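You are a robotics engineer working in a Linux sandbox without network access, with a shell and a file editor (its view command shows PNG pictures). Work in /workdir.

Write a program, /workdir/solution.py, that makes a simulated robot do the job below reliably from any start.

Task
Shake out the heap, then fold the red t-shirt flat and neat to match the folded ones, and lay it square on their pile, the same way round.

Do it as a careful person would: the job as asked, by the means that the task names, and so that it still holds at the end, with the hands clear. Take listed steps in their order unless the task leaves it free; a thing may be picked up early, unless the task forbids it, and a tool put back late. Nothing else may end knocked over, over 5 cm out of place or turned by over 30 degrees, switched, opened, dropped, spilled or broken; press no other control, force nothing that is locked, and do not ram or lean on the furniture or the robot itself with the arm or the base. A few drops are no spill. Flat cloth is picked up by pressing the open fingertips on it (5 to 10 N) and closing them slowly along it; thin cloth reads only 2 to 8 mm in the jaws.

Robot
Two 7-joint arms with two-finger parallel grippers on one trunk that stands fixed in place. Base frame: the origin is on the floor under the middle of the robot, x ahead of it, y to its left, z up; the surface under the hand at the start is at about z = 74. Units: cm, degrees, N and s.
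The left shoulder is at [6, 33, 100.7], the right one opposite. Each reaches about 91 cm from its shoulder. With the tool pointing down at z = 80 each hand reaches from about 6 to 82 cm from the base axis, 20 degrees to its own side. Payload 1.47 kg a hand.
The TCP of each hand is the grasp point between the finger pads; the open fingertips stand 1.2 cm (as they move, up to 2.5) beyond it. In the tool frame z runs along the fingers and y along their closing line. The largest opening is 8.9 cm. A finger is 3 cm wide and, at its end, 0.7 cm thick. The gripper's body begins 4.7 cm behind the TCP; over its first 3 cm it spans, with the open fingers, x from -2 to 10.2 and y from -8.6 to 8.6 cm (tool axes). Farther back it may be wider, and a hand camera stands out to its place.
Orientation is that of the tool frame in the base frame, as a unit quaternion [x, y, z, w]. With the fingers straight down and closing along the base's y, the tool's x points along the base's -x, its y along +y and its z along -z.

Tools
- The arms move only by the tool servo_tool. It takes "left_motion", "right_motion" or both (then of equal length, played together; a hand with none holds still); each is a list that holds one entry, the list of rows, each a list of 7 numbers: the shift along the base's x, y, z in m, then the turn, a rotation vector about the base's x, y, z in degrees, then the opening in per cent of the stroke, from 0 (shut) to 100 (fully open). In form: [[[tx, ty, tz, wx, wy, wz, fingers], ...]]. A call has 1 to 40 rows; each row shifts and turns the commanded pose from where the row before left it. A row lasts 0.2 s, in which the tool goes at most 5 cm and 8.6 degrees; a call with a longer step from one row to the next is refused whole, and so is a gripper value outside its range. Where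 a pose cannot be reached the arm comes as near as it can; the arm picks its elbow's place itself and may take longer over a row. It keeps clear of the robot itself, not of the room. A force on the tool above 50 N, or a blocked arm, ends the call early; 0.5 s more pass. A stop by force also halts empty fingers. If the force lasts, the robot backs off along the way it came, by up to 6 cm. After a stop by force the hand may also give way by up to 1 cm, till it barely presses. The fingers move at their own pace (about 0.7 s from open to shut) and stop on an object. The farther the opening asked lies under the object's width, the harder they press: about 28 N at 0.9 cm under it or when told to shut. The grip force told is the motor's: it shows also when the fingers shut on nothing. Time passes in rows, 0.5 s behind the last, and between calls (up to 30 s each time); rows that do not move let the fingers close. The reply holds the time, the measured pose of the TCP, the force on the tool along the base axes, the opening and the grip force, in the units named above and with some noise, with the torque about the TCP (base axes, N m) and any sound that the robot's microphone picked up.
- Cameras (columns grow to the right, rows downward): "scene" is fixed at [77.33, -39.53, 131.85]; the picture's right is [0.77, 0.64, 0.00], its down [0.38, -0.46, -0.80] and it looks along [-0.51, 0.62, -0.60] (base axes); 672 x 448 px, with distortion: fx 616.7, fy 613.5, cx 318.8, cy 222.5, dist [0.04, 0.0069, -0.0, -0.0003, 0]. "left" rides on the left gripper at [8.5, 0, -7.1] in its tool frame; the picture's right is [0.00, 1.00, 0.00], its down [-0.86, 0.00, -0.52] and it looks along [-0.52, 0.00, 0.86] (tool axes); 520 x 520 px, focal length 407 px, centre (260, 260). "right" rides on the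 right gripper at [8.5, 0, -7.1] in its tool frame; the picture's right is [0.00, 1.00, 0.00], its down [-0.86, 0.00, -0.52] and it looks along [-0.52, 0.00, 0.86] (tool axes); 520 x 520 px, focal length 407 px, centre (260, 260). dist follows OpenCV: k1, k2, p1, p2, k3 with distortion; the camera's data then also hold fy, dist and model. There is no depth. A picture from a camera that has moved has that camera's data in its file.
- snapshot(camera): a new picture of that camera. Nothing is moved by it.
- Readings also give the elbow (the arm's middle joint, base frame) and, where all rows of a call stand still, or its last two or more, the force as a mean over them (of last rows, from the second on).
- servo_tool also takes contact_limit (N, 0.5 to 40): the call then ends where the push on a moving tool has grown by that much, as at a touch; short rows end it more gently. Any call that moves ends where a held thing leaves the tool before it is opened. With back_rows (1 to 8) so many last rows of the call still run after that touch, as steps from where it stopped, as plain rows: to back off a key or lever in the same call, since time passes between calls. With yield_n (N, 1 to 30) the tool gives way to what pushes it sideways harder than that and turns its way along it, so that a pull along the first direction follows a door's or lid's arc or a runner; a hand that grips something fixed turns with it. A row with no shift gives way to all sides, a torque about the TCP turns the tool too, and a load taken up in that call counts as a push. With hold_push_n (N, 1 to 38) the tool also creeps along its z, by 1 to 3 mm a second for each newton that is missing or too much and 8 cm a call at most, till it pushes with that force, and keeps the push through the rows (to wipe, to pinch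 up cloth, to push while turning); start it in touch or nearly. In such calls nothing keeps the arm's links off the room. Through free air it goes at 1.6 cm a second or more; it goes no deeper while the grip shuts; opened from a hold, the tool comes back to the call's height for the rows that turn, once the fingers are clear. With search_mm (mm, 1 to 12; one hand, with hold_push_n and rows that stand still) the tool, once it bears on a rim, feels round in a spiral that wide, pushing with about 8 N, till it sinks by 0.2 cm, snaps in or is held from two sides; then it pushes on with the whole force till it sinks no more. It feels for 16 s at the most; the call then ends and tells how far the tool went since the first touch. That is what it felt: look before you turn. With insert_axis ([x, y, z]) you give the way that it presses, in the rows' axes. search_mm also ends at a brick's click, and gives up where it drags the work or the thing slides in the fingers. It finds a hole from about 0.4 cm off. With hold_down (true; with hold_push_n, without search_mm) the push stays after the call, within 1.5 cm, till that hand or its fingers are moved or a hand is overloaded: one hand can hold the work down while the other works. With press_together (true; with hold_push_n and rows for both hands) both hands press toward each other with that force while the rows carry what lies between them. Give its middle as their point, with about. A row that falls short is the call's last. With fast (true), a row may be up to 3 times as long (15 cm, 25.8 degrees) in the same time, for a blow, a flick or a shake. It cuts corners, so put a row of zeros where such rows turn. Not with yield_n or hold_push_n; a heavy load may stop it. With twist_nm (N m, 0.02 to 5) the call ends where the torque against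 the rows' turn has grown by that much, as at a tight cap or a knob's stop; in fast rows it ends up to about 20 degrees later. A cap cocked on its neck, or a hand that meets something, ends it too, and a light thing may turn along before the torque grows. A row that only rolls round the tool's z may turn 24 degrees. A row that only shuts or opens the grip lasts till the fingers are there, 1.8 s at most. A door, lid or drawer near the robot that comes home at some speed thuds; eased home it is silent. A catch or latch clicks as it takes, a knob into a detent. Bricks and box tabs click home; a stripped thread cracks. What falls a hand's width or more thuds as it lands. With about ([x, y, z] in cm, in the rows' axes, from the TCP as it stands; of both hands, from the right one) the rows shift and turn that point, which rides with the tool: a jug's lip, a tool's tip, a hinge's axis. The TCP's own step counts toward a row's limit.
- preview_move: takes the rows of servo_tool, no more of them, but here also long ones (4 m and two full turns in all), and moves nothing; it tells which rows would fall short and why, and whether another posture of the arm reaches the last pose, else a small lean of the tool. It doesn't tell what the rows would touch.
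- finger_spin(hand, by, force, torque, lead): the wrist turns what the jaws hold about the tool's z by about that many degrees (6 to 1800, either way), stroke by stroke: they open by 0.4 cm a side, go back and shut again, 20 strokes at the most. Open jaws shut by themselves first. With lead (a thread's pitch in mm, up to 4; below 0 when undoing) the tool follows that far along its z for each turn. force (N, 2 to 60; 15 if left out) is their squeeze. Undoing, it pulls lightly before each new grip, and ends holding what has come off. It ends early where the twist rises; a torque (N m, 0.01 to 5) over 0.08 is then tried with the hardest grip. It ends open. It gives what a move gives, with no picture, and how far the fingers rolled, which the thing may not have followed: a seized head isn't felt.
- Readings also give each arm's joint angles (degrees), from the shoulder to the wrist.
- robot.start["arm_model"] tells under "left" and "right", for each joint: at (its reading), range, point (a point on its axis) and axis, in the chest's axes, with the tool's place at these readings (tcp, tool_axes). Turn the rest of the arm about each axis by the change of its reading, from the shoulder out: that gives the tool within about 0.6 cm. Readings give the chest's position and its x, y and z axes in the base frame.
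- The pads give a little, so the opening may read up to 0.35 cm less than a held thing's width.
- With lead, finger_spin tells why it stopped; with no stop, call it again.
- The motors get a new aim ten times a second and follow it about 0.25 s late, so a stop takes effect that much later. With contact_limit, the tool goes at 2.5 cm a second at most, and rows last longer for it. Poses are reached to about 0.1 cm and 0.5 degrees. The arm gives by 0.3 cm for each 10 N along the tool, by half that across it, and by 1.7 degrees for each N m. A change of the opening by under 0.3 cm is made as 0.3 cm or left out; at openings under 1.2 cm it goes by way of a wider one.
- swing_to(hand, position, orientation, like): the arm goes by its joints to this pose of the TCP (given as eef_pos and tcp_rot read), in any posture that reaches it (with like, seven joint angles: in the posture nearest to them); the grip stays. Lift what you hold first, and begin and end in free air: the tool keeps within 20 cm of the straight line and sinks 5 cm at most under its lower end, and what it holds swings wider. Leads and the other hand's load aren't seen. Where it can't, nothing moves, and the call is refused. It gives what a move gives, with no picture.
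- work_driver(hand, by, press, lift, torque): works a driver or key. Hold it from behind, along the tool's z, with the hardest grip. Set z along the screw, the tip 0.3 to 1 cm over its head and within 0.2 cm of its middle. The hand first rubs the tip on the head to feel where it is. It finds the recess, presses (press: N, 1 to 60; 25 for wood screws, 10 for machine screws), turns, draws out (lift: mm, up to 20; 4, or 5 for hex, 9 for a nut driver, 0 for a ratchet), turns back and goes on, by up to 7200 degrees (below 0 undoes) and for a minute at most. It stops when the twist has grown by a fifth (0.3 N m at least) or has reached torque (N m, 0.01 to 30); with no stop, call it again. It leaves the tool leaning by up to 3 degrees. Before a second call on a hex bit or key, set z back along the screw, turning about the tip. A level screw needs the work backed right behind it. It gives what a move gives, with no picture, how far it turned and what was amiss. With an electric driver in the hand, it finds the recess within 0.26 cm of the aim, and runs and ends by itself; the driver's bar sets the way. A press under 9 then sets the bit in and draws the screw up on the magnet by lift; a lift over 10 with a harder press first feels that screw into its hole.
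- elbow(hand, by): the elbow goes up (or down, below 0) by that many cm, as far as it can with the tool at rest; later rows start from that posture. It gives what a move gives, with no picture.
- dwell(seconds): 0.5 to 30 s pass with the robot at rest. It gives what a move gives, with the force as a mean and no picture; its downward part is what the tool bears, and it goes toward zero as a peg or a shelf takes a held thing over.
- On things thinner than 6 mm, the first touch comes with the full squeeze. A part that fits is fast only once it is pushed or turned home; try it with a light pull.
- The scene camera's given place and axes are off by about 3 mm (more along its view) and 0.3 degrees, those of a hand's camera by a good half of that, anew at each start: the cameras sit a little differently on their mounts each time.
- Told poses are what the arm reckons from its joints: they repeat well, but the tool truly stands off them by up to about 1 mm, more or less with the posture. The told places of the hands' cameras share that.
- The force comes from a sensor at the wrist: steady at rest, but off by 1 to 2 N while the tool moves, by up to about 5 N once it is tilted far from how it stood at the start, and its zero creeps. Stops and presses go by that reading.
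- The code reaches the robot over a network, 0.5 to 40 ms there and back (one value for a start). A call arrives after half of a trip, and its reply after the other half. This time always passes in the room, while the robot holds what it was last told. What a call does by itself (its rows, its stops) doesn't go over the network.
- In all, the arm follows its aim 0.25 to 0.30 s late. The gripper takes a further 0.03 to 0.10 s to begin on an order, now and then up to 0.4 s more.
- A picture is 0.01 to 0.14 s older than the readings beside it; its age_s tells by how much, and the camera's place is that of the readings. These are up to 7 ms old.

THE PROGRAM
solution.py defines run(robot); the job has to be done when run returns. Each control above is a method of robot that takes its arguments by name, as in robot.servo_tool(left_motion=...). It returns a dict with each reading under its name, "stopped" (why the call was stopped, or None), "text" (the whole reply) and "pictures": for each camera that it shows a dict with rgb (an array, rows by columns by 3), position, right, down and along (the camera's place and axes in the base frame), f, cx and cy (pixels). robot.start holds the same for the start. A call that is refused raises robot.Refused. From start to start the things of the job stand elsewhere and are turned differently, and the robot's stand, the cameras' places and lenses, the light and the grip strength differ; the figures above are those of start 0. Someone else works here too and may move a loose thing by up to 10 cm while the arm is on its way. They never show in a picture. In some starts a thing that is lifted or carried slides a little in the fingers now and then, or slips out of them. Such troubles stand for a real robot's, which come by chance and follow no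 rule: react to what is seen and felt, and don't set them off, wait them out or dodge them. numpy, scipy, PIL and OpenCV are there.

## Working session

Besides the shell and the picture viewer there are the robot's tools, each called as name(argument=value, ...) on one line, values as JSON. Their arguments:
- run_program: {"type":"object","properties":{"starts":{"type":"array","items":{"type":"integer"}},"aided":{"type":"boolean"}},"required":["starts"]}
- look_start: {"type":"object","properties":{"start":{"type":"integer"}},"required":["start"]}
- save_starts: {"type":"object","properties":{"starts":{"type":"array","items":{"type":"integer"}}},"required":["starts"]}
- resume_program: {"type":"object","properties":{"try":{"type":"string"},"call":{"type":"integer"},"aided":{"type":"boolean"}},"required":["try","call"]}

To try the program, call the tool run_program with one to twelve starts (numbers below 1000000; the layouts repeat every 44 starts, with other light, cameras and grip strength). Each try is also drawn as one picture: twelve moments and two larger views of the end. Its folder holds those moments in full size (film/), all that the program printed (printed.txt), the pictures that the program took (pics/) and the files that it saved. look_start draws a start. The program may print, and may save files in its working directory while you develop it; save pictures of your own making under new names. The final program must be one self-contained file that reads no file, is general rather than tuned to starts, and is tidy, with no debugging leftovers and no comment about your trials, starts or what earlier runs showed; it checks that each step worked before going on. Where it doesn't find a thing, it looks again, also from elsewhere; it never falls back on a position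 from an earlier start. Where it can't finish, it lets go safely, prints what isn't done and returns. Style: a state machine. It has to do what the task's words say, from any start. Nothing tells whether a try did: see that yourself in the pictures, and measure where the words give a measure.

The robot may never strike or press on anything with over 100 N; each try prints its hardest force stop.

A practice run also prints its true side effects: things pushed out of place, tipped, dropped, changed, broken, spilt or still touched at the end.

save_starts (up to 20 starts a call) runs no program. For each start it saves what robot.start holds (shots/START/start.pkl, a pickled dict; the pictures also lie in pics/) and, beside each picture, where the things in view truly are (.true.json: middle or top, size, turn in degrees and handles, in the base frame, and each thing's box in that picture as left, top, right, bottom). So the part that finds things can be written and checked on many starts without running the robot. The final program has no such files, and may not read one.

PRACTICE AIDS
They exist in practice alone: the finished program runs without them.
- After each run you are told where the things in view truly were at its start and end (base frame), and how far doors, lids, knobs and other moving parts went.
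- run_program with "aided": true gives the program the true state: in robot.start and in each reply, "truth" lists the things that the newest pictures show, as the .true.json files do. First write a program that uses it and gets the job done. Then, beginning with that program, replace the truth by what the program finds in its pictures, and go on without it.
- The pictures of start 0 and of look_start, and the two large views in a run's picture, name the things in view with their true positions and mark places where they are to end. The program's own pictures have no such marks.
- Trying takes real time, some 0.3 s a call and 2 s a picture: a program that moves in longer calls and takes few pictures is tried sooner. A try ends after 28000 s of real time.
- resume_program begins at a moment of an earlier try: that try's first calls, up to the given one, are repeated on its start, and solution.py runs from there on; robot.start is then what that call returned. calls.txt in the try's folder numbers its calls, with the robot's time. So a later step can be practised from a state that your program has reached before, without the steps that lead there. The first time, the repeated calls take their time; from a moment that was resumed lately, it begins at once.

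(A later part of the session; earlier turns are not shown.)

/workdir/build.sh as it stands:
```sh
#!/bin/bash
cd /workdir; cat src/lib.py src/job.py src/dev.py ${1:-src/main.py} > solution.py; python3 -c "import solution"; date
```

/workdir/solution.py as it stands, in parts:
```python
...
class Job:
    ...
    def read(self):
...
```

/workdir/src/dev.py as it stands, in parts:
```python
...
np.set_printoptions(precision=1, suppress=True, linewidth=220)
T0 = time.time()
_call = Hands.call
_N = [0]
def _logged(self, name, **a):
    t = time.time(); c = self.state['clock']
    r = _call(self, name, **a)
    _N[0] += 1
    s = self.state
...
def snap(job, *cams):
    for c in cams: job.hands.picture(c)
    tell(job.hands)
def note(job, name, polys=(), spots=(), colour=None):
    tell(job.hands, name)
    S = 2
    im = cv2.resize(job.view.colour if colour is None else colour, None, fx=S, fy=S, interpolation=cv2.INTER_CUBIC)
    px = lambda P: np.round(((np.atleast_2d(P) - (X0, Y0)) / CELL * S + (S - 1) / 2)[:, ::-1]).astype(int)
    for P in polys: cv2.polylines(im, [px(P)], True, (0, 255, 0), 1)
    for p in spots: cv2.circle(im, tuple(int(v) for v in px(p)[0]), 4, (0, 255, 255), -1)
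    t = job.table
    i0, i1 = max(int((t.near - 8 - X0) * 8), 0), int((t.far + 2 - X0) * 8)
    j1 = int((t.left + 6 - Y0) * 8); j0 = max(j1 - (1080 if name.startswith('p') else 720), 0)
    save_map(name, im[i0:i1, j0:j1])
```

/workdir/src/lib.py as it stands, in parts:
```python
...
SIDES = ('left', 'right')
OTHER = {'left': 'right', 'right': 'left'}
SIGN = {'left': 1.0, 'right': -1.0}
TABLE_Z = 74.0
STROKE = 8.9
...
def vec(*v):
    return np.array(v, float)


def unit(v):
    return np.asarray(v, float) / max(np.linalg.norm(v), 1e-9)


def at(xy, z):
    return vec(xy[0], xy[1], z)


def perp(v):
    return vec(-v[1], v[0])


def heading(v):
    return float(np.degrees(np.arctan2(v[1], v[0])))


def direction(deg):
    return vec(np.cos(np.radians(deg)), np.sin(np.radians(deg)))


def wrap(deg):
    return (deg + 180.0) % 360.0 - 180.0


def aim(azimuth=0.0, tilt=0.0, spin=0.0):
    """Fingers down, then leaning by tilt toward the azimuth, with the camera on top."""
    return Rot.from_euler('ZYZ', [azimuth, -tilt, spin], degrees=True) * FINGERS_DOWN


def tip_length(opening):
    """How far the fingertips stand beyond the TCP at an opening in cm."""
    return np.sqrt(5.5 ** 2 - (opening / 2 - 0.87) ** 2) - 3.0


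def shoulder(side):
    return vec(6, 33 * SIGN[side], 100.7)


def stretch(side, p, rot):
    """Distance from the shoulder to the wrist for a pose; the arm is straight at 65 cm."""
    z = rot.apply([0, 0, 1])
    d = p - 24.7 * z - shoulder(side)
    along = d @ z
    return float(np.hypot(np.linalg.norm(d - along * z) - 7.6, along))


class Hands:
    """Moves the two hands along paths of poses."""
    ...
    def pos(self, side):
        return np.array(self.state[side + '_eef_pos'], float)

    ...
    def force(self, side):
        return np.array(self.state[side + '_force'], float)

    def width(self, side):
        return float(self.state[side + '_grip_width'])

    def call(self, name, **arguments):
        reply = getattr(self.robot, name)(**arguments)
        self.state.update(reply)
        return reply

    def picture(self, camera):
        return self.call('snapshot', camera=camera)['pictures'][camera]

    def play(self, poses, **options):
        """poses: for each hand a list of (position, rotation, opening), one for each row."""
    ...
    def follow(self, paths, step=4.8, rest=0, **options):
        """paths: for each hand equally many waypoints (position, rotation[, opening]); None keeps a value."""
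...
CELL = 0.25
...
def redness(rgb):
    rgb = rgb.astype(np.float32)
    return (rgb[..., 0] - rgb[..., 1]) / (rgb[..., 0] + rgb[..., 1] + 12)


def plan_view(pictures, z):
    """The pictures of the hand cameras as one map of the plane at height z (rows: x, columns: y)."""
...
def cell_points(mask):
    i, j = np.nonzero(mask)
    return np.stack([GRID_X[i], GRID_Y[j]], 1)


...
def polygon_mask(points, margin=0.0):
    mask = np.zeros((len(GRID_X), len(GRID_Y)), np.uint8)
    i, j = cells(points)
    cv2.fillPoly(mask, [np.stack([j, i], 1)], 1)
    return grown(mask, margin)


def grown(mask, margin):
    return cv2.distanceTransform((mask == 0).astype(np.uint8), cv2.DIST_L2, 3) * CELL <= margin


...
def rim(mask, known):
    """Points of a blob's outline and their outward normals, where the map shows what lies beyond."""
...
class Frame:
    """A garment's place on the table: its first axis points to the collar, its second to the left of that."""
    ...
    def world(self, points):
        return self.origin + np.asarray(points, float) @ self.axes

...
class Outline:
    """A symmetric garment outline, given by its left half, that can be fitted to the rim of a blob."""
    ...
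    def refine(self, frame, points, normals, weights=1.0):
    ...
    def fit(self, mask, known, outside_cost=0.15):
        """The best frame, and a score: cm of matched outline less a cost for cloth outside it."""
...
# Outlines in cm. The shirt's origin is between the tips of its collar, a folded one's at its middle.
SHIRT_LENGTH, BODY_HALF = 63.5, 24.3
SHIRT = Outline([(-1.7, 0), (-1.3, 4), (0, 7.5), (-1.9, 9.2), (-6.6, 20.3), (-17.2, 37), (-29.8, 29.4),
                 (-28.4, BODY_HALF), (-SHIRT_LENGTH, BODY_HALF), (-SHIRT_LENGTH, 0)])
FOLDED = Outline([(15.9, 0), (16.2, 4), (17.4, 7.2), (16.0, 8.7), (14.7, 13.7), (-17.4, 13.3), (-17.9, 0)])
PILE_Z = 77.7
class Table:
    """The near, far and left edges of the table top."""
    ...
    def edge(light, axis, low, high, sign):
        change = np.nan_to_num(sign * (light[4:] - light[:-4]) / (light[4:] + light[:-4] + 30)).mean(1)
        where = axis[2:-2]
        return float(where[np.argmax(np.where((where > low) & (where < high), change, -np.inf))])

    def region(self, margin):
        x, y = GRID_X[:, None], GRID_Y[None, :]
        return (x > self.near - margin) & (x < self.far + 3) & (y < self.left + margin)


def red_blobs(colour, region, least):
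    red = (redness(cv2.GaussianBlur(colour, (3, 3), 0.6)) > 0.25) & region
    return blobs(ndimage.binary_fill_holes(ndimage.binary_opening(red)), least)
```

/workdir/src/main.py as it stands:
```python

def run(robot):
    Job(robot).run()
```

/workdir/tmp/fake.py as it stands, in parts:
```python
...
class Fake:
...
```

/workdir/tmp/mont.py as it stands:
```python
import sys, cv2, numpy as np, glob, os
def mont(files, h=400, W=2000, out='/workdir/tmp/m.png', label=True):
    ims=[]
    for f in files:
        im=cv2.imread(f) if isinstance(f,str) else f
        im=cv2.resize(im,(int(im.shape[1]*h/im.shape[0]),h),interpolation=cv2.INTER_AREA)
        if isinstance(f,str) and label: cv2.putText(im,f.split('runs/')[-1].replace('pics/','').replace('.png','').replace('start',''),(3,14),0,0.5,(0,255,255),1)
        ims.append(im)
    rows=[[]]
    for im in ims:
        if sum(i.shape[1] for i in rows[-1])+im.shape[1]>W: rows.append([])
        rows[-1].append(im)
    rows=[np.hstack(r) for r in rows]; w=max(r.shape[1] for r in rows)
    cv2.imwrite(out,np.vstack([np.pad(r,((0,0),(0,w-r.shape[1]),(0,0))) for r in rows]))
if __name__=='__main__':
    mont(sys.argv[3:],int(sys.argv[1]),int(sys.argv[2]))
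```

View /workdir/tmp/m.png

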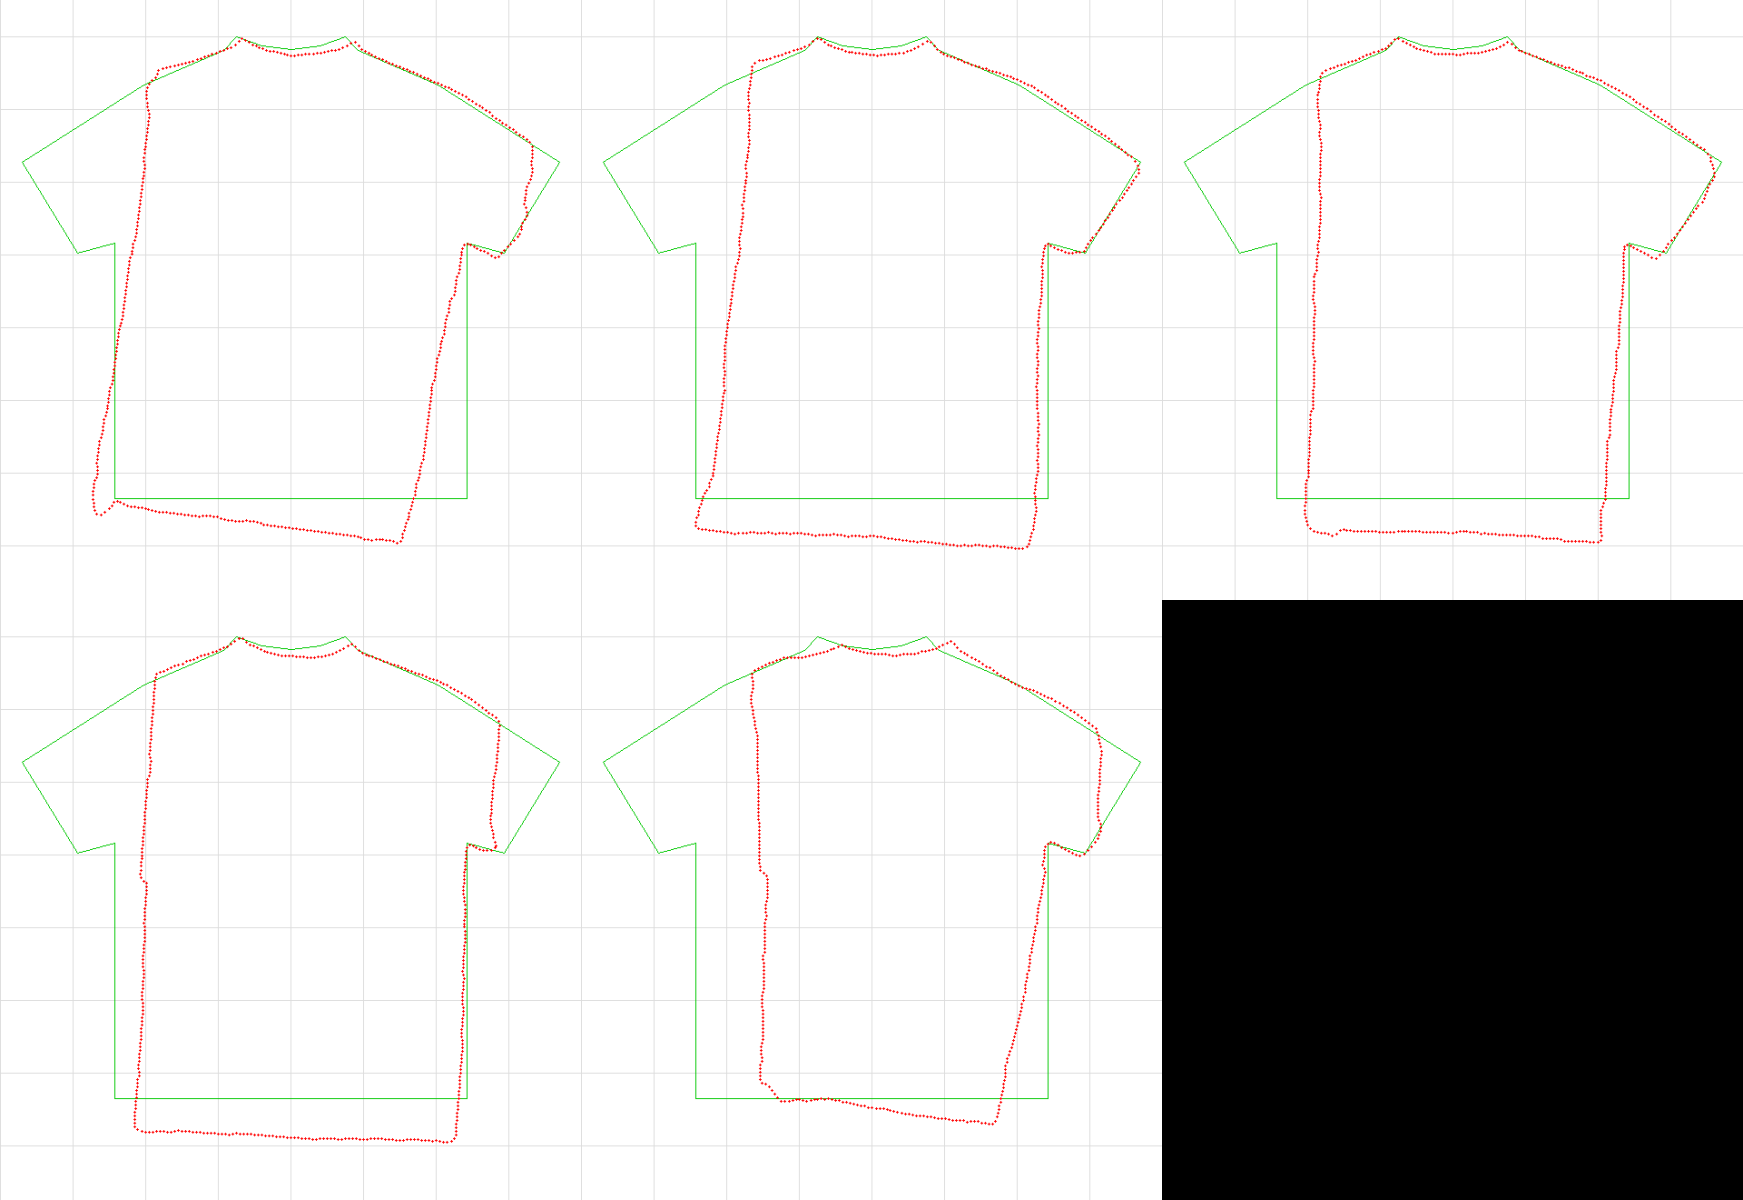

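```bash
cd /workdir; cp src/job.py tmp/job_v1.py; python3 - <<'E'
import re
s=open('src/lib.py').read()
a=s.index("SHIRT_LENGTH, BODY_HALF = 63.5"); b=s.index("FOLDED = Outline")
s=s[:a]+'''SHIRT_LENGTH, BODY_HALF = 68.3, 24.0
FOLD_WIDTH, FOLD_LENGTH = 28.0, 36.2
COLLAR = [(-2.1, 0), (-1.7, 4), (0, 7.5), (-1.6, 9.3)]
SHIRT = Outline(COLLAR + [(-5.0, 20.2), (-15.6, 37), (-28.9, 29.4), (-27.4, 24.3), (-SHIRT_LENGTH, BODY_HALF), (-SHIRT_LENGTH, 0)])
STRIP = Outline(COLLAR + [(-3.1, FOLD_WIDTH / 2), (-SHIRT_LENGTH, FOLD_WIDTH / 2), (-SHIRT_LENGTH, 0)])
'''+s[b:]
open('src/lib.py','w').write(s)

s=open('src/dev.py').read()
s=s.replace("T0 = time.time()\n","""T0 = time.time()
import builtins
def print(*a):
    with open('log.txt', 'a') as f: builtins.print(*a, file=f)
def say(*a):
    print(*a); builtins.print(*a)
""")
s=s.replace("j0 = max(j1 - (1080 if name.startswith('p') else 720), 0)","j0 = max(j1 - (1080 if name.startswith('p') else 760), 0)")
open('src/dev.py','w').write(s)
E
cat > src/job.py <<'E'

# ---------------------------------------------------------------- the job

REACH = 60.5


class Slipped(Exception):
    """A hand came up empty or lost the cloth."""


def leaning(side, p, yaw, least=0.0):
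    """The tool turned to yaw, leaning away from its shoulder just enough to reach p."""
    azimuth = heading(p[:2] - shoulder(side)[:2])
    options = [aim(azimuth, tilt, yaw - azimuth) for tilt in np.arange(least, 125, 4)]
    return min(options, key=lambda rot: max(stretch(side, p, rot), REACH))


def pinch_stance(side, xy, closing, later_turn=0.0):
    """Yaw and lean that put both fingertips down at xy, closing as nearly as reach allows along closing."""
    outward = heading(xy - shoulder(side)[:2])
    options = []
    for flip in (90, -90):
        for twist in range(-90, 91, 10):
            yaw = heading(closing) + flip + twist
            spin = wrap(yaw - outward)
            wind = max(abs(spin), abs(wrap(yaw - outward) + later_turn))
            for tilt in range(0, 61, 10):
                if wind < 150 and stretch(side, at(xy, 80), aim(yaw, tilt)) < REACH + 1:
                    options.append((abs(twist) + 0.5 * tilt + 0.05 * wind, outward + spin, tilt))
                    break
    return min(options)[1:] if options else (outward, 60)


class View:
    """What the hand cameras show of the shirt."""

    def __init__(self, pictures, table, pile, z=TABLE_Z + 0.4):
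        self.colour, seen = plan_view(pictures, z)
        self.known = seen & table.region(8)
        if pile:
            self.known &= ~polygon_mask(pile.world(FOLDED.corners), 3.0)
        parts = red_blobs(self.colour, self.known, 40)
        self.mask = parts[0] if parts else None
        self.points = cell_points(self.mask) if parts else None

    def tip(self, score, inset=2.5):
        """A place to pinch just inside the end of the cloth that scores highest, and the way that end points."""
        end = self.points[np.argmax(score)]
        way = unit(end - self.points[np.linalg.norm(self.points - end, axis=1) < 8].mean(0))
        return end - inset * way, way

    def lane(self, point, way):
        """How far the cloth reaches behind and ahead of a point along a line through it."""
        offsets = self.points - point
        along = offsets[np.abs(offsets @ perp(way)) < 0.5] @ way
        return (along.min(), along.max()) if len(along) else (0.0, 0.0)

    def print_area(self):
        inner = ~grown(~self.mask, 1.0)
        return np.sum(inner & (redness(self.colour) < 0.2)) * CELL ** 2


class Job:
    def __init__(self, robot):
        self.hands = Hands(robot)
        self.table = self.pile = self.view = self.frame = None
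        self.yaw = {s: 0.0 for s in SIDES}

    # ---- looking

    def lookout(self, side):
        near, left = (self.table.near, self.table.left) if self.table else (27.0, 52.0)
        return vec(near + 17, left - (22 if side == 'left' else 60), 133), aim(0, 40), STROKE

    def look(self, z=TABLE_Z + 0.4):
        self.hands.follow({s: [self.lookout(s)] for s in SIDES})
        self.view = View([self.hands.picture(s) for s in SIDES], self.table, self.pile, z)
        return self.view

    def find_pile(self, picture):
        colour, seen = plan_view([picture], PILE_Z)
        fits = [FOLDED.fit(m, seen, 0.01) for m in red_blobs(colour, self.table.region(0), 500)]
        frame, score = max(fits, key=lambda item: item[1], default=(None, 0))
        print('pile', frame.origin, frame.angle, score)
        return frame if score > 60 else None

    def free_middle(self):
        """The middle of the free stretch of table between the pile and the table's left edge."""
        right = max(self.pile.world(FOLDED.corners)[:, 1].max(), self.table.left - 80)
        return (self.table.left + right) / 2

    # ---- handling

    def pinch(self, spots, opening=5.0, later_turn=0.0, floor=TABLE_Z):
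        """spots: for each hand the place and the closing direction. Presses the fingertips down and shuts them."""
        hands, paths = self.hands, {}
        for side, (xy, closing) in spots.items():
            self.yaw[side], tilt = pinch_stance(side, xy, closing, later_turn)
            rot = aim(self.yaw[side], tilt)
            low = at(xy, floor + 0.9 + 1.5 * np.sin(np.radians(tilt))) - tip_length(opening) * rot.apply([0, 0, 1])
            above = low + vec(0, 0, 12)
            paths[side] = [(above, leaning(side, above, self.yaw[side], tilt), opening), (low + vec(0, 0, 4), rot), (low, rot)]
        hands.follow(paths)
        rest = {s: hands.force(s)[2] for s in spots}
        press = dict(hold_push_n=7.0, insert_axis=[0, 0, -1])
        for _ in range(4):
            hands.follow({s: [(None, None)] for s in spots}, rest=3, **press)
            if all(hands.force(s)[2] - rest[s] > 4 for s in spots):
                break
        for _ in range(4):
            closing = {s: [(hands.pos(s) + vec(0, 0, 0.04 * k), hands.rot(s), max(hands.width(s) * (1 - k / 5) - 0.5 * (hands.width(s) < 1.5), 0))
                           for k in range(1, 6)] for s in spots}
            if hands.play(closing, **press):
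                break

    def carry(self, paths, **options):
        """paths: for each hand the waypoints of its grip, with a least lean as an optional fourth number."""
        self.hands.follow({s: [(vec(*p[:3]), leaning(s, vec(*p[:3]), self.yaw[s], *p[3:])) for p in points] for s, points in paths.items()}, **options)
        if any(self.hands.width(s) < 0.08 for s in paths):
            raise Slipped

    def carry_line(self, middles, span, across=vec(0, 1), **options):
        """Carries the held edge, which runs from the right hand along across, through the given places of its middle."""
        self.carry({s: [(*(vec(*m[:3]) + at(SIGN[s] * span / 2 * across, 0)), *m[3:]) for m in middles] for s in SIDES}, **options)

    def swing_line(self, middle, span, across=vec(0, 1)):
        """Turns the held edge, and the hands with it, till it runs along across."""
        turn = wrap(heading(across) - heading(self.hands.pos('left') - self.hands.pos('right')))
        for side in SIDES:
            self.yaw[side] += turn
        self.carry_line([middle], span, across)

    def raise_hands(self, sides, by):
        self.carry({s: [self.hands.pos(s) + vec(0, 0, by)] for s in sides})

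    def tighten(self, most):
        """Draws the hands apart till the cloth between them is taut; returns their distance."""
        hands = self.hands
        self.hands.follow({s: [(hands.pos(s) + vec(0, SIGN[s] * most / 2, 0), None)] for s in SIDES}, contact_limit=3.5)
        return float(np.linalg.norm(hands.pos('left') - hands.pos('right')))

    def shake(self, sides, times, depth=12.0):
        hands = self.hands
        hands.play({s: [(hands.pos(s) - vec(0, 0, dz), hands.rot(s), 0.0) for dz in (depth, 0) * times + (0,)] for s in sides}, fast=True)

    def let_go(self, sides, opening=4.5):
        hands = self.hands
        hands.follow({s: [(hands.pos(s) + vec(0, 0, 0.05), None, opening)] for s in sides}, rest=1)
        hands.follow({s: [(hands.pos(s) + vec(0, 0, 9) - 3 * hands.rot(s).apply([0, 0, 1]), None)] for s in sides})

    # ---- states

    def survey(self):
        hands = self.hands
        for side in SIDES:
            position, rot, _ = self.lookout(side)
            position[1] = 22 if side == 'left' else -42
            hands.call('swing_to', hand=side, position=position.tolist(), orientation=rot.as_quat().tolist(), like=[0, -20, 0, 90, 0, 70, 0])
        pictures = [hands.picture(s) for s in SIDES]
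        self.table = Table(pictures)
        print('table', vars(self.table))
        self.pile = self.find_pile(pictures[1])
        return 'shake_out'

    def shake_out(self):
        hands, table = self.hands, self.table
        view = self.look()
        middle = view.points.mean(0)
        spot, way = view.tip(np.linalg.norm(view.points - middle, axis=1))
        note(self, 'heap', spots=[spot])
        self.pinch({'right': (spot, perp(way))}, 6.0)
        x = float(np.clip(table.near + 20, 42, 49))
        y = self.free_middle() - 12
        self.raise_hands(['right'], 14)
        self.yaw['right'] = 30.0
        aside = vec(40, y + 50, 135)
        hands.follow({'left': [(aside, aim(0, 50))]})
        self.carry({'right': [at(spot, 112), (x, y, 162)]})
        self.shake(['right'], 3)
        self.carry({'right': [(x, y, 152), (x, y - 34, 116)]})
        hands.follow({'left': [(vec(x - 3, y + 14, 122), aim(0, 35))]})
        view = self.view = View([hands.picture('left')], table, self.pile)
        spot, way = view.tip(np.linalg.norm(view.points - hands.pos('right')[:2], axis=1), 2.2)
        note(self, 'tail', spots=[spot])
        self.pinch({'left': (spot, perp(way))}, 5.0)
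        self.raise_hands(['left'], 15)
        self.yaw = {'left': 0.0, 'right': 0.0}
        y = self.free_middle()
        self.carry_line([(x + 4, y, 132)], 66)
        span = self.tighten(20) - 3
        say('D span', span + 3)
        self.carry_line([(x + 4, y, 132)], span)
        self.shake(SIDES, 2)
        end = max(table.near + 5, 30)
        y = min(y, table.left - 6 - span / 2)
        self.carry_line([(end + 43, y, 120), (end + 6, y, 86), (end, y, 80)], span)
        self.let_go(['right'])
        return 'spread'

    def spread(self):
        hands, table = self.hands, self.table
        hands.follow({'right': [self.lookout('right')]})
        view = self.view = View([hands.picture('right')], table, self.pile)
        frame, score = SHIRT.fit(view.mask, view.known)
        held = frame.local(hands.pos('left')[:2])
        flank = np.sign(held[1])
        top = frame.world((-7.3, 20.0 * flank))
        say('D fit', frame.origin, round(frame.angle), round(score), 'held', held, 'print', view.print_area())
        note(self, 'diag', polys=[frame.world(SHIRT.corners)], spots=[top])
        turn = wrap(90 - heading(hands.pos('left')[:2] - top))
        self.pinch({'right': (top, perp(frame.up))}, later_turn=turn)
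        y = self.free_middle() + 1.5
        self.raise_hands(SIDES, 9)
        self.yaw['left'] = -turn
        self.swing_line((42, y, 138), 53)
        span = self.tighten(14) - 1.5
        say('L span', span + 1.5)
        self.carry_line([(42, y, 138)], span)
        self.shake(SIDES, 2)
        start, end = max(table.near - 8, 26), min(table.far - 8, 79)
        self.carry_line([(start, y, 134), (start, y, 120), (end - 5, y, 83), (end, y, 78)], span)
        self.let_go(SIDES)
        return 'fold_sides'

    def fold_sides(self):
        table, hands = self.table, self.hands
        view = self.look()
        points, normals = rim(view.mask, view.known)
        frame = Frame((view.lane(vec(0, points[:, 1].min() + 25), vec(1, 0))[1] - 20, points[:, 1].min()), -90)
        frame = SHIRT.refine(frame, points, normals, frame.local(points)[:, 0] > -33)
        flank = -np.sign(perp(frame.up)[0])
        top = frame.world((-10, flank * FOLD_WIDTH / 2))
        top = top + (view.lane(top, frame.up)[1] - 2.0) * frame.up
        local = frame.local(view.points)
        corner = view.points[np.argmax(flank * local[:, 1] - local[:, 0])]
        down = unit(corner - frame.world((-28, flank * BODY_HALF)))
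        hem = corner + (BODY_HALF - FOLD_WIDTH / 2) * flank * perp(down) - 8 * down
        hem = hem + (view.lane(hem, down)[1] - 2.0) * down
        span = float(np.linalg.norm(top - hem))
        say('L fit', frame.origin, round(frame.angle), 'corner', frame.local(corner), 'span', round(span, 1), 'print', view.print_area())
        note(self, 'flat', polys=[frame.world(SHIRT.corners)], spots=[top, hem, corner])
        collar_side = 'left' if top[1] > hem[1] else 'right'
        self.pinch({collar_side: (top, perp(frame.up)), OTHER[collar_side]: (hem, perp(down))})
        y = self.free_middle() - 1.5 * SIGN[collar_side]
        end = max(table.near + 5, 32)
        turn = end + 40.5
        self.raise_hands(SIDES, 9)
        self.swing_line((turn - 42, y, 130), span + 0.5)
        snap(self, 'scene')
        self.carry_line([(turn - 8, y, 103), (turn, y, 101)], span + 0.5)
        snap(self, 'scene')
        self.carry_line([(turn - 12, y, 101), (turn - 26, y, 93), (end + 3, y, 81), (end, y, 77.5)], span + 0.5)
        snap(self, 'scene')
        self.let_go(SIDES)
        return 'fold_half'

    def fold_half(self):
        table, hands = self.table, self.hands
        view = self.look(TABLE_Z + 0.7)
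        frame, score = STRIP.fit(view.mask, view.known)
        across = perp(frame.up)
        say('strip', frame.origin, round(frame.angle), round(score), 'length', vec(*view.lane(frame.origin, frame.up)),
            'sides', np.array([view.lane(frame.world((u, 0)), across) for u in (-6, -20, -36, -50, -64)]).T.tolist().__format__('') and np.round(np.array([view.lane(frame.world((u, 0)), across) for u in (-6, -20, -36, -50, -64)]).T, 1).tolist())
        middle = frame.world((-FOLD_LENGTH, 0))
        low, high = view.lane(middle, across)
        spots = {'left': middle + (high - 2.0) * across, 'right': middle + (low + 2.0) * across}
        note(self, 'strip', polys=[frame.world(STRIP.corners)], spots=spots.values())
        snap(self, 'scene')
        span = high - low - 4.0
        middle = (spots['left'] + spots['right']) / 2
        self.pinch({s: (spots[s], frame.up) for s in SIDES}, 5.5, later_turn=wrap(self.pile.angle - frame.angle))
        self.carry_line([at(middle + 2 * frame.up, 86), at(middle + 12 * frame.up, 102), at(middle + 18 * frame.up, 116)], span, across)
        snap(self, 'scene')
        goal = Frame((table.near + 27, self.pile.world(FOLDED.corners)[:, 1].max() + 22), 0)
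        self.swing_line(at(goal.world((5, 0)), 118), span, perp(goal.up))
        snap(self, 'scene')
        self.carry_line([at(goal.world((22, 0)), 114), (*goal.world((-12, 0)), 82, 40), (*goal.world((-18, 0)), 77.5, 40)], span, perp(goal.up))
        snap(self, 'scene')
        self.let_go(SIDES, 3.5)
        return 'stack'

    def stack(self):
        view = self.look(TABLE_Z + 1.5)
        frame, score = FOLDED.fit(view.mask, view.known)
        say('packet', frame.origin, round(frame.angle), round(score), 'length', vec(*view.lane(frame.origin, frame.up)), 'width', vec(*view.lane(frame.origin, perp(frame.up))))
        note(self, 'packet', polys=[frame.world(FOLDED.corners)])
        snap(self, 'scene')
        self.frame = frame
        return 'done'

    def run(self, state='survey'):
        for _ in range(9):
            if state == 'done':
                break
            print('STATE', state)
            try:
                state = getattr(self, state)()
            except Slipped:
                say('SLIPPED in', state)
                snap(self, 'scene', 'left', 'right')
                return
E
grep -h pile runs/007_start0/printed.txt | head -2
cat > tmp/main_a.py <<'E'

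def resumed(robot, near, far, left, pile):
    job = Job(robot)
    job.table = Table.__new__(Table); job.table.near, job.table.far, job.table.left = near, far, left
    job.pile = Frame(pile[:2], pile[2])
    return job

def run(robot):
    resumed(robot, 30.0, 89.25, 52.75, (56.4, -51.2, -16)).run('fold_sides')
E
./build.sh tmp/main_a.py; cat tmp/fake.py | head -60
```

```text
pile [ 56.2 -51.5] -16.50177091424564 115.86108230725253
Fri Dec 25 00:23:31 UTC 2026
# kinematic stand-in for the robot, to catch crashes before spending simulator time
import sys, pickle, numpy as np, os
sys.path.insert(0,'/workdir')
from scipy.spatial.transform import Rotation as Rot
class Fake:
    class Refused(Exception): pass
    def __init__(s, pics, start='/workdir/shots/1/start.pkl'):
        s.start=pickle.load(open(start,'rb')); s.st={k:v for k,v in s.start.items() if k!='pictures'}; s.pics=list(pics)
    def out(s,**k): return {**s.st,'text':'','stopped':None,'pictures':{},**k}
    def swing_to(s,hand,position,orientation,like=None):
        s.st[hand+'_eef_pos']=position; s.st[hand+'_tcp_rot']=orientation; return s.out()
    def servo_tool(s,**k):
        import solution as S
        for h in ('left','right'):
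            for r in k.get(h+'_motion',[[]])[0]:
                m=3 if k.get('fast') else 1
                assert np.linalg.norm(r[:3])<=.05*m and np.linalg.norm(r[3:6])<=8.6*m,r
                s.st[h+'_eef_pos']=list(np.array(s.st[h+'_eef_pos'])+100*np.array(r[:3]))
                q=Rot.from_rotvec(r[3:6],degrees=True)*Rot.from_quat(s.st[h+'_tcp_rot']); s.st[h+'_tcp_rot']=list(q.as_quat())
                s.st[h+'_grip_width']=max(.3,r[6]*.089)
                d=S.stretch(h,np.array(s.st[h+'_eef_pos']),q)
                if d>63.5 or d<16: print('   REACH',h,np.round(s.st[h+'_eef_pos']),round(d,1))
            s.st[h+'_force']=[0,0,7 if 'hold_push_n' in k else 0]
        s.st['clock']+=0.5+.2*max(len(v[0]) for kk,v in k.items() if kk.endswith('motion'))
        return s.out()
    def dwell(s,seconds): return s.out()
    def snapshot(s,camera):
        if camera=='scene': return s.out(pictures={camera:s.start['pictures']['scene']})
        f=s.pics.pop(0) if len(s.pics)>2 else s.pics[camera=='right']
        return s.out(pictures={camera:pickle.load(open(f,'rb'))['pic']})
```

```bash
cd /workdir; mkdir -p tmp/w; cd tmp/w; rm -f *; cat > ../f1.py <<'E'
import sys; sys.path[:0]=['/workdir','/workdir/tmp']
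import fake, solution as S, pickle, numpy as np
r=fake.Fake(['/workdir/runs/007_start0/s045_left.pkl','/workdir/runs/007_start0/s046_right.pkl'])
r.start.update(pickle.load(open('/workdir/runs/007_start0/s046_right.pkl','rb'))['state']); r.st.update({k:v for k,v in r.start.items() if k!='pictures'})
S.run(r)
E
python3 ../f1.py; ls
```

```text
L fit [ 63.1 -21. ] -85 corner [-68.4 -16.9] span 60.8 print 34.1875
strip [ 66.6 -22.7] -91 -62 length [-68.2  -3.7] sides [[-29.3, -38.9, -30.0, -29.4, -29.0], [9.2, 13.9, 14.0, 13.9, 14.1]]
   REACH right [ 42. -32.  80.] 15.9
   REACH right [ 39. -32.  78.] 14.6
   REACH right [ 39. -32.  78.] 14.5
   REACH right [ 39. -32.  78.] 14.5
   REACH right [ 38. -32.  81.] 12.0
   REACH right [ 38. -32.  85.] 10.2
   REACH right [ 37. -32.  89.] 9.7
   REACH right [ 38. -30.  92.] 11.7
   REACH right [ 39. -28.  96.] 14.5
packet [56.2 31.8] -2 -224 length [-17.7  25.3] width [-53.4  13.4]
003_flat.png
018_strip.png
033_packet.png
log.txt
s002_left.pkl
s003_right.pkl
s009_scene.pkl
s011_scene.pkl
s013_scene.pkl
s017_left.pkl
s018_right.pkl
s019_scene.pkl
s024_scene.pkl
s026_scene.pkl
s028_scene.pkl
s032_left.pkl
s033_right.pkl
s034_scene.pkl
```

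resume_program(try="007_start0", call=46, aided=true)

```text
start 0: the program ran to its end; ended at 164 s after 34 calls; force stops 0; side effects: none; picture: runs/008_start0/film.png
truly, at the start (base frame, cm): red work t-shirt middle [50.7, -3.7, 78.4], its own corners (two of the hem, then the upper outer ends) [[41.3, -4.5, 74.3], [51.7, -1.9, 74.2], [42.6, -16.2, 75.2], [43.8, 2.2, 74.1]], the middle of its top edge [61.6, -6.9, 74.4], 12% lying open; folded red t-shirt middle [56.4, -51.2, 76.9], turned -106.0 degrees; folded red t-shirt middle [57.9, -50.5, 74.9], turned -109.0 degrees
truly, at the end (base frame, cm): red work t-shirt middle [54.7, -12.8, 75.3], its own corners (two of the hem, then the upper outer ends) [[68.3, -2.6, 74.6], [67.6, -26.3, 74.2], [65.8, -15.3, 74.6], [61.7, -2.1, 75.1]], the middle of its top edge [73.0, -12.8, 74.2], 33% lying open
L fit [ 63.1 -21. ] -85 corner [-68.4 -16.9] span 60.8 print 33.8125
strip [ 48.8 -20.7] -91 118 length [-68.   -1.7] sides [[-15.7, -15.2, -13.4, -14.9, -15.4], [15.1, 15.3, 16.6, 15.6, 14.4]]
packet [ 55.9 -11.1] 2 53 length [-18.   16.6] width [-19.2  14.1]
```

```bash
cd /workdir; ls runs/008_start0 runs/008_start0/pics; python3 tmp/mont.py 380 2000 runs/008_start0/0*.png runs/008_start0/pics/*scene.png; cut -c1-150 runs/008_start0/log.txt | grep -v "^     [lr] " | head -70
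```

```text
runs/008_start0:
003_flat.png
018_strip.png
033_packet.png
calls.txt
film
film.png
log.txt
pics
printed.txt
s002_left.pkl
s003_right.pkl
s009_scene.pkl
s011_scene.pkl
s013_scene.pkl
s017_left.pkl
s018_right.pkl
s019_scene.pkl
s024_scene.pkl
s026_scene.pkl
s028_scene.pkl
s032_left.pkl
s033_right.pkl
s034_scene.pkl
solution.py

runs/008_start0/pics:
063_right.json
063_right.png
065_left.json
065_left.png
066_right.json
066_right.png
074_scene.json
074_scene.png
076_scene.json
076_scene.png
078_scene.json
078_scene.png
082_left.json
082_left.png
083_right.json
083_right.png
084_scene.json
084_scene.png
090_scene.json
090_scene.png
092_scene.json
092_scene.png
094_scene.json
094_scene.png
098_left.json
098_left.png
099_right.json
099_right.png
100_scene.json
100_scene.png
STATE fold_sides
#1 servo n=1  t=107.7 (+1.6, wall 1/487) 
#2 snap left
#3 snap right
L fit [ 63.1 -21. ] -85 corner [-68.4 -16.9] span 60.8 print 33.8125
== flat H [[80.7, 46.8, 74.5], [40.7, 45.3, 74.2]] S [[27.3, -8.3, 71.5], [70.4, -5.5, 74.1]] N [62.2, -18.9, 74.2] open 0.84 top 77.4
#4 servo n=16  t=111.7 (+4.0, wall 4/492) 
#5 servo n=4 {'hold_push_n': 7.0, 'insert_axis': [0, 0, -1]} t=113.3 (+1.6, wall 9/501) 
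#6 servo n=5 {'hold_push_n': 7.0, 'insert_axis': [0, 0, -1]} t=116.4 (+3.1, wall 20/521) 
#7 servo n=2  t=117.6 (+1.2, wall 7/527) 
#8 servo n=10  t=120.3 (+2.7, wall 16/543) 
#9 snap scene
==  H [[32.6, 47.3, 93.3], [32.2, 46.2, 119.6]] S [[31.0, -9.1, 106.5], [34.5, -5.2, 81.3]] N [32.9, -18.6, 116.0] open 0.12 top 129.5
#10 servo n=12  t=124.0 (+3.7, wall 21/565) 
#11 snap scene
==  H [[59.9, 46.8, 74.2], [74.7, 46.5, 90.9]] S [[72.3, -9.1, 78.0], [50.8, -4.2, 74.2]] N [76.2, -18.2, 87.6] open 0.37 top 100.8
#12 servo n=12  t=127.8 (+3.8, wall 23/589) 
#13 snap scene
==  H [[58.6, 47.1, 74.2], [40.9, 46.5, 74.5]] S [[54.1, -8.6, 75.1], [49.5, -4.1, 74.1]] N [46.1, -18.7, 74.2] open 0.58 top 77.0
#14 servo n=2  t=129.2 (+1.4, wall 7/597) 
#15 servo n=3  t=130.3 (+1.1, wall 4/601) 
STATE fold_half
#16 servo n=13  t=133.7 (+3.4, wall 2/603) 
#17 snap left
#18 snap right
strip [ 48.8 -20.7] -91 118 length [-68.   -1.7] sides [[-15.7, -15.2, -13.4, -14.9, -15.4], [15.1, 15.3, 16.6, 15.6, 14.4]]
== strip H [[58.6, 47.1, 74.2], [41.1, 46.4, 74.8]] S [[54.2, -8.6, 75.0], [49.5, -4.1, 74.1]] N [46.2, -18.7, 74.2] open 0.58 top 76.9
#19 snap scene
==  H [[58.6, 47.1, 74.2], [41.1, 46.4, 74.8]] S [[54.2, -8.6, 75.0], [49.5, -4.1, 74.1]] N [46.2, -18.7, 74.2] open 0.58 top 76.9
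#20 servo n=14  t=137.2 (+3.5, wall 4/609) 
#21 servo n=4 {'hold_push_n': 7.0, 'insert_axis': [0, 0, -1]} t=138.6 (+1.4, wall 8/617) 
#22 servo n=5 {'hold_push_n': 7.0, 'insert_axis': [0, 0, -1]} t=146.1 (+7.5, wall 59/677) 
#23 servo n=10  t=149.5 (+3.4, wall 23/700) 
#24 snap scene
==  H [[64.0, -2.8, 82.1], [37.4, 0.2, 83.3]] S [[47.7, -3.3, 86.7], [64.3, -3.7, 90.5]] N [48.9, -5.1, 79.8] open 0.09 top 115.2
#25 servo n=12  t=152.6 (+3.1, wall 19/720) 
#26 snap scene
==  H [[62.9, -2.9, 85.2], [62.3, -25.6, 85.6]] S [[64.0, -14.6, 88.9], [65.4, -1.4, 93.7]] N [64.2, -13.3, 82.7] open 0.09 top 117.8
#27 servo n=16  t=156.6 (+4.0, wall 28/748) 
#28 snap scene
==  H [[68.3, -2.6, 74.7], [67.6, -26.3, 74.2]] S [[65.8, -15.3, 74.7], [61.6, -2.1, 75.1]] N [73.0, -12.8, 74.2] open 0.33 top 79.5
#29 servo n=2  t=158.8 (+2.2, wall 11/760) 
#30 servo n=3  t=160.7 (+1.9, wall 7/768) 
STATE stack
#31 servo n=13  t=164.3 (+3.6, wall 2/770) 
#32 snap left
#33 snap right
packet [ 55.9 -11.1] 2 53 length [-18.   16.6] width [-19.2  14.1]
== packet H [[68.3, -2.6, 74.6], [67.6, -26.3, 74.2]] S [[65.8, -15.3, 74.6], [61.7, -2.1, 75.1]] N [73.0, -12.8, 74.2] open 0.33 top 79.3
#34 snap scene
==  H [[68.3, -2.6, 74.6], [67.6, -26.3, 74.2]] S [[65.8, -15.3, 74.6], [61.7, -2.1, 75.1]] N [73.0, -12.8, 74.2] open 0.33 top 79.3
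```

View /workdir/tmp/m.png

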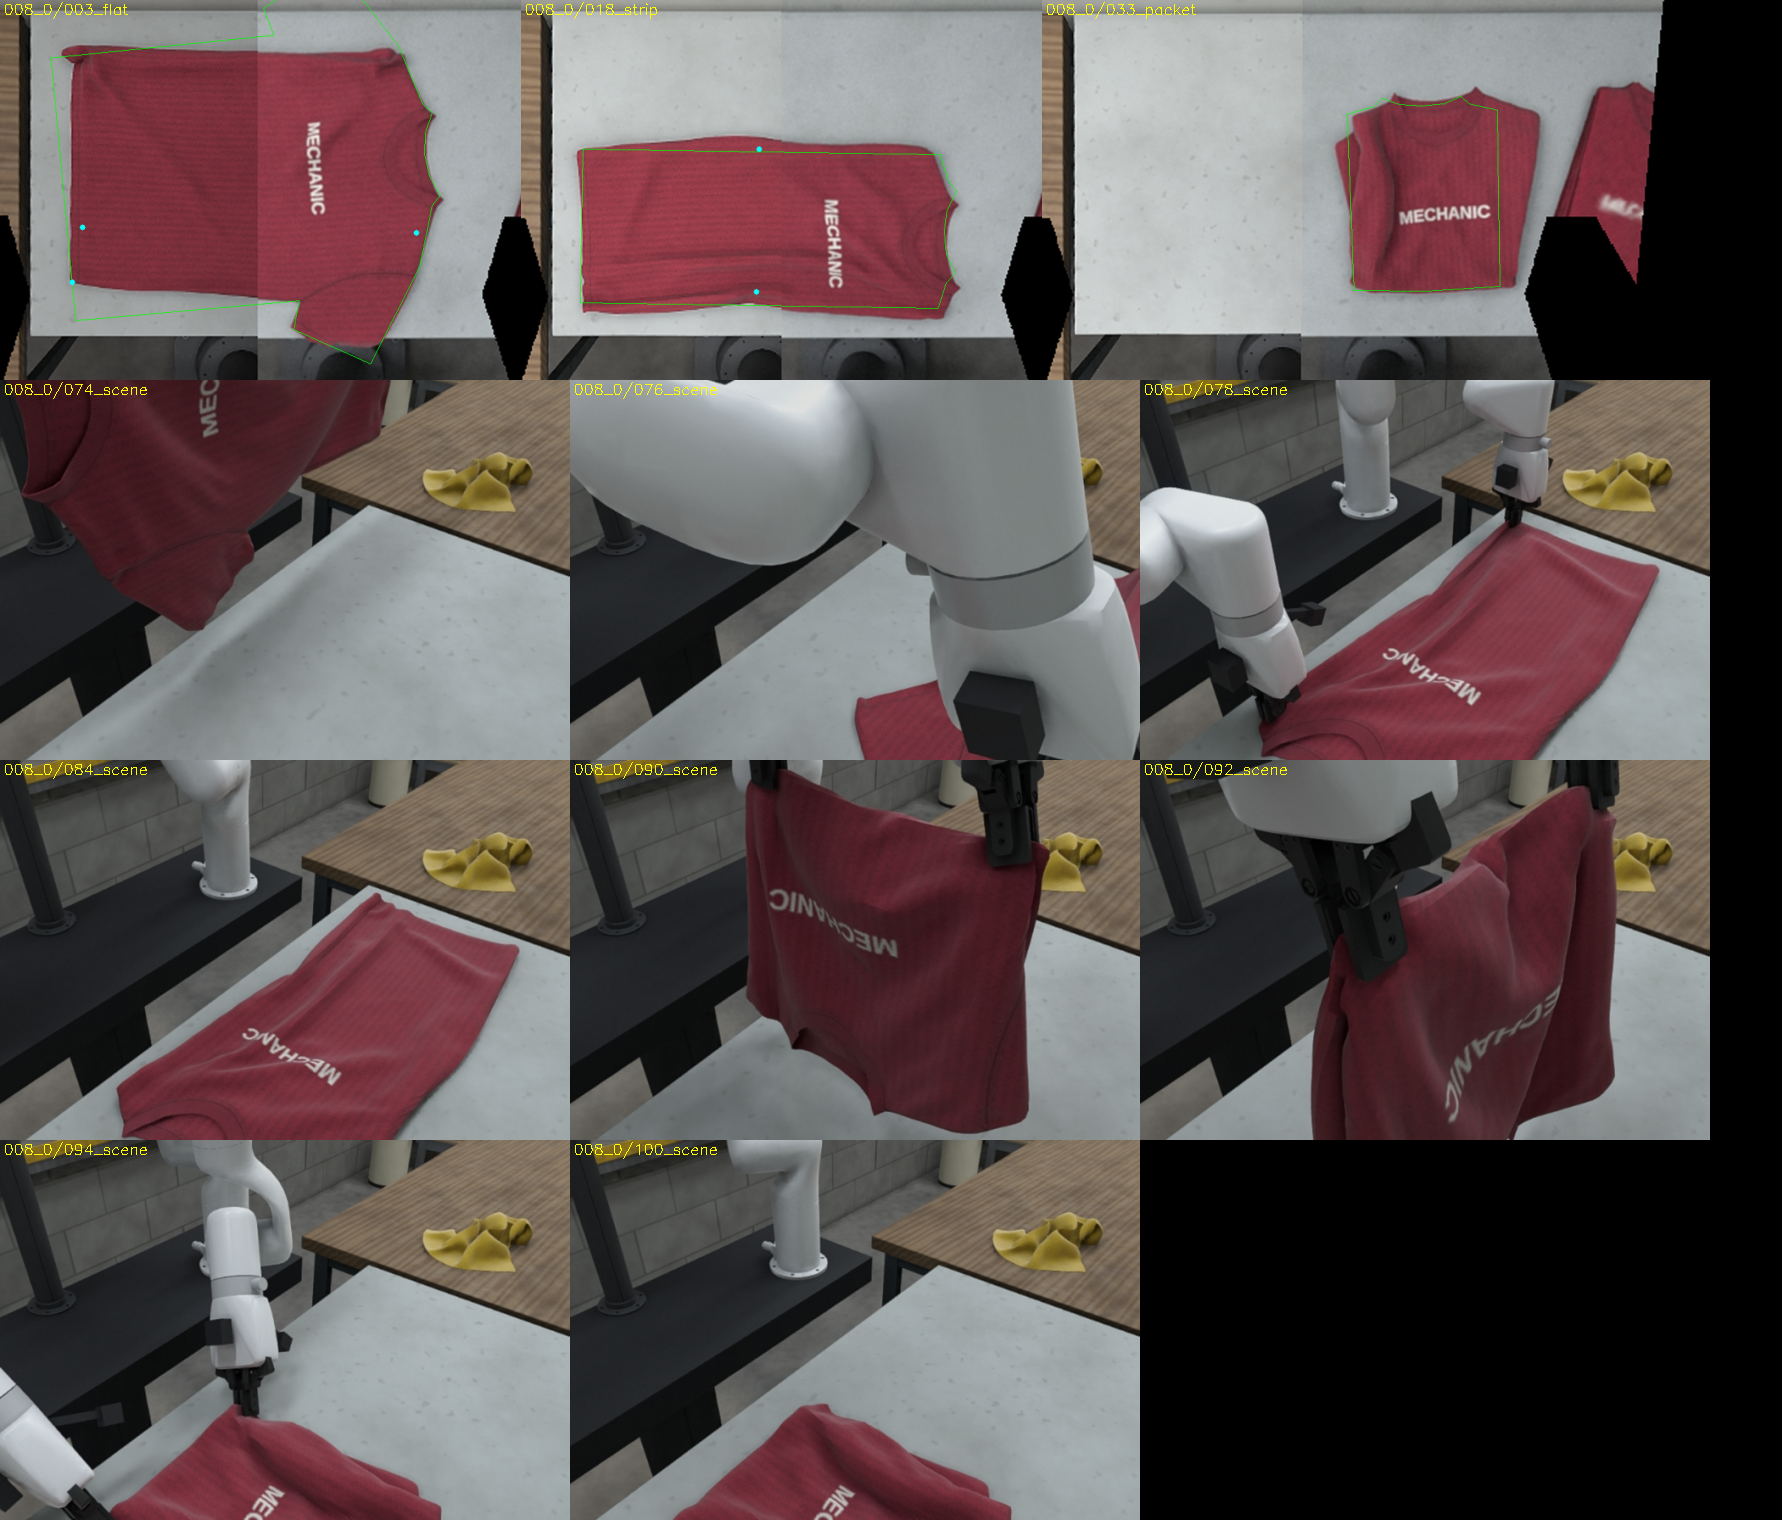

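```bash
cd /workdir; tail -3 runs/008_start0/calls.txt; cat > tmp/main_b.py <<'E'

def resumed(robot, near, far, left, pile):
    job = Job(robot)
    job.table = Table.__new__(Table); job.table.near, job.table.far, job.table.left = near, far, left
    job.pile = Frame(pile[:2], pile[2])
    return job

def over_pile(job, name):
    hands = job.hands
    hands.follow({'right': [(at(job.pile.origin + (-12, 8), 128), aim(0, 40), STROKE)]})
    job.view = View([hands.picture('right')], job.table, None, 79.0)
    note(job, 'p' + name, polys=[job.pile.world(FOLDED.corners)])

def run(robot):
    job = resumed(robot, 30.0, 89.25, 52.75, (56.2, -51.5, -16.5))
    hands, pile = job.hands, job.pile
    hands.follow({'left': [(vec(50, 12, 112), aim(-70, 65))]})
    if 'truth' in robot.start:
        job.pinch({'right': (vec(55, -27.7), vec(0, 1))}, 6.5)
        snap(job, 'left')
        job.carry({'right': [(55, -29, 83), (54, -45, 84)]})
        snap(job, 'left', 'scene')
        job.yaw['right'] -= 18
        job.carry({'right': [(52.5, -63.5, 83), (52.3, -64.3, 81)]})
        snap(job, 'left', 'scene')
    else:
        job.pinch({'right': (vec(39.5, -13), vec(1, 0))}, 6.5)
        snap(job, 'left')
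        job.carry({'right': [(42, -13, 90), (60, -13, 118)]})
        snap(job, 'left', 'scene')
        job.yaw['right'] -= 18
        job.carry({'right': [at(pile.world((20, 0)), 118)]})
        snap(job, 'left', 'scene')
        job.carry({'right': [(*pile.world((-11, 0)), 86, 30), (*pile.world((-17.5, 0)), 81, 30)]})
        snap(job, 'left', 'scene')
    job.let_go(['right'], 4.5)
    over_pile(job, 'end')
    snap(job, 'left', 'scene')
E
./build.sh tmp/main_b.py
```

```text
78 164.3 s snapshot
79 164.3 s snapshot
80 164.4 s snapshot
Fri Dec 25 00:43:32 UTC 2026
```

resume_program(try="008_start0", call=80, aided=true)

```text
start 0: the program ran to its end; ended at 190 s after 18 calls; force stops 0; side effects: none; picture: runs/009_start0/film.png
truly, at the start (base frame, cm): red work t-shirt middle [50.7, -3.7, 78.4], its own corners (two of the hem, then the upper outer ends) [[41.3, -4.5, 74.3], [51.7, -1.9, 74.2], [42.6, -16.2, 75.2], [43.8, 2.2, 74.1]], the middle of its top edge [61.6, -6.9, 74.4], 12% lying open; folded red t-shirt middle [56.4, -51.2, 76.9], turned -106.0 degrees; folded red t-shirt middle [57.9, -50.5, 74.9], turned -109.0 degrees
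truly, at the end (base frame, cm): red work t-shirt middle [54.3, -48.6, 78.6], its own corners (two of the hem, then the upper outer ends) [[69.1, -39.9, 77.4], [65.2, -60.5, 80.1], [64.2, -53.6, 78.4], [62.6, -37.9, 76.8]], the middle of its top edge [71.4, -52.8, 78.1], 31% lying open
```

resume_program(try="008_start0", call=80, aided=false)

```text
start 0: the program ran to its end; ended at 195 s after 20 calls; force stops 0; side effects: none; picture: runs/010_start0/film.png
truly, at the start (base frame, cm): red work t-shirt middle [50.7, -3.7, 78.4], its own corners (two of the hem, then the upper outer ends) [[41.3, -4.5, 74.3], [51.7, -1.9, 74.2], [42.6, -16.2, 75.2], [43.8, 2.2, 74.1]], the middle of its top edge [61.6, -6.9, 74.4], 12% lying open; folded red t-shirt middle [56.4, -51.2, 76.9], turned -106.0 degrees; folded red t-shirt middle [57.9, -50.5, 74.9], turned -109.0 degrees
truly, at the end (base frame, cm): red work t-shirt middle [58.2, -52.4, 79.9], its own corners (two of the hem, then the upper outer ends) [[73.4, -54.4, 78.1], [67.7, -49.5, 79.9], [71.5, -59.7, 78.0], [73.1, -43.5, 78.1]], the middle of its top edge [69.6, -60.4, 80.7], 22% lying open
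```

```bash
cd /workdir; ls -la --time-style=full-iso runs/009_start0/log.txt runs/010_start0/log.txt; tail -3 runs/009_start0/log.txt | cut -c1-100; grep wall runs/009_start0/log.txt | sed -n '1p;$p'; grep wall runs/010_start0/log.txt | sed -n '1p;$p'; python3 tmp/mont.py 380 2000 runs/009_start0/0*.png runs/009_start0/pics/*left.png runs/010_start0/0*.png runs/010_start0/pics/*left.png
```

```text
-rw-r--r-- 1 agent agent 2231 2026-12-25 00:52:37.825034550 +0000 runs/009_start0/log.txt
-rw-r--r-- 1 agent agent 1542 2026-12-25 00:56:22.714177903 +0000 runs/010_start0/log.txt
#17 snap left
#18 snap scene
==  H [[69.1, -39.9, 77.4], [65.2, -60.5, 80.1]] S [[64.2, -53.6, 78.4], [62.6, -37.9, 76.8]] N [71.
#1 servo n=10  t=167.0 (+2.6, wall 2/346) 
#15 servo n=9  t=189.5 (+2.6, wall 2/518) 
#1 servo n=10  t=167.1 (+2.7, wall 3/3) 
#17 servo n=10  t=195.2 (+3.4, wall 2/168) 
```

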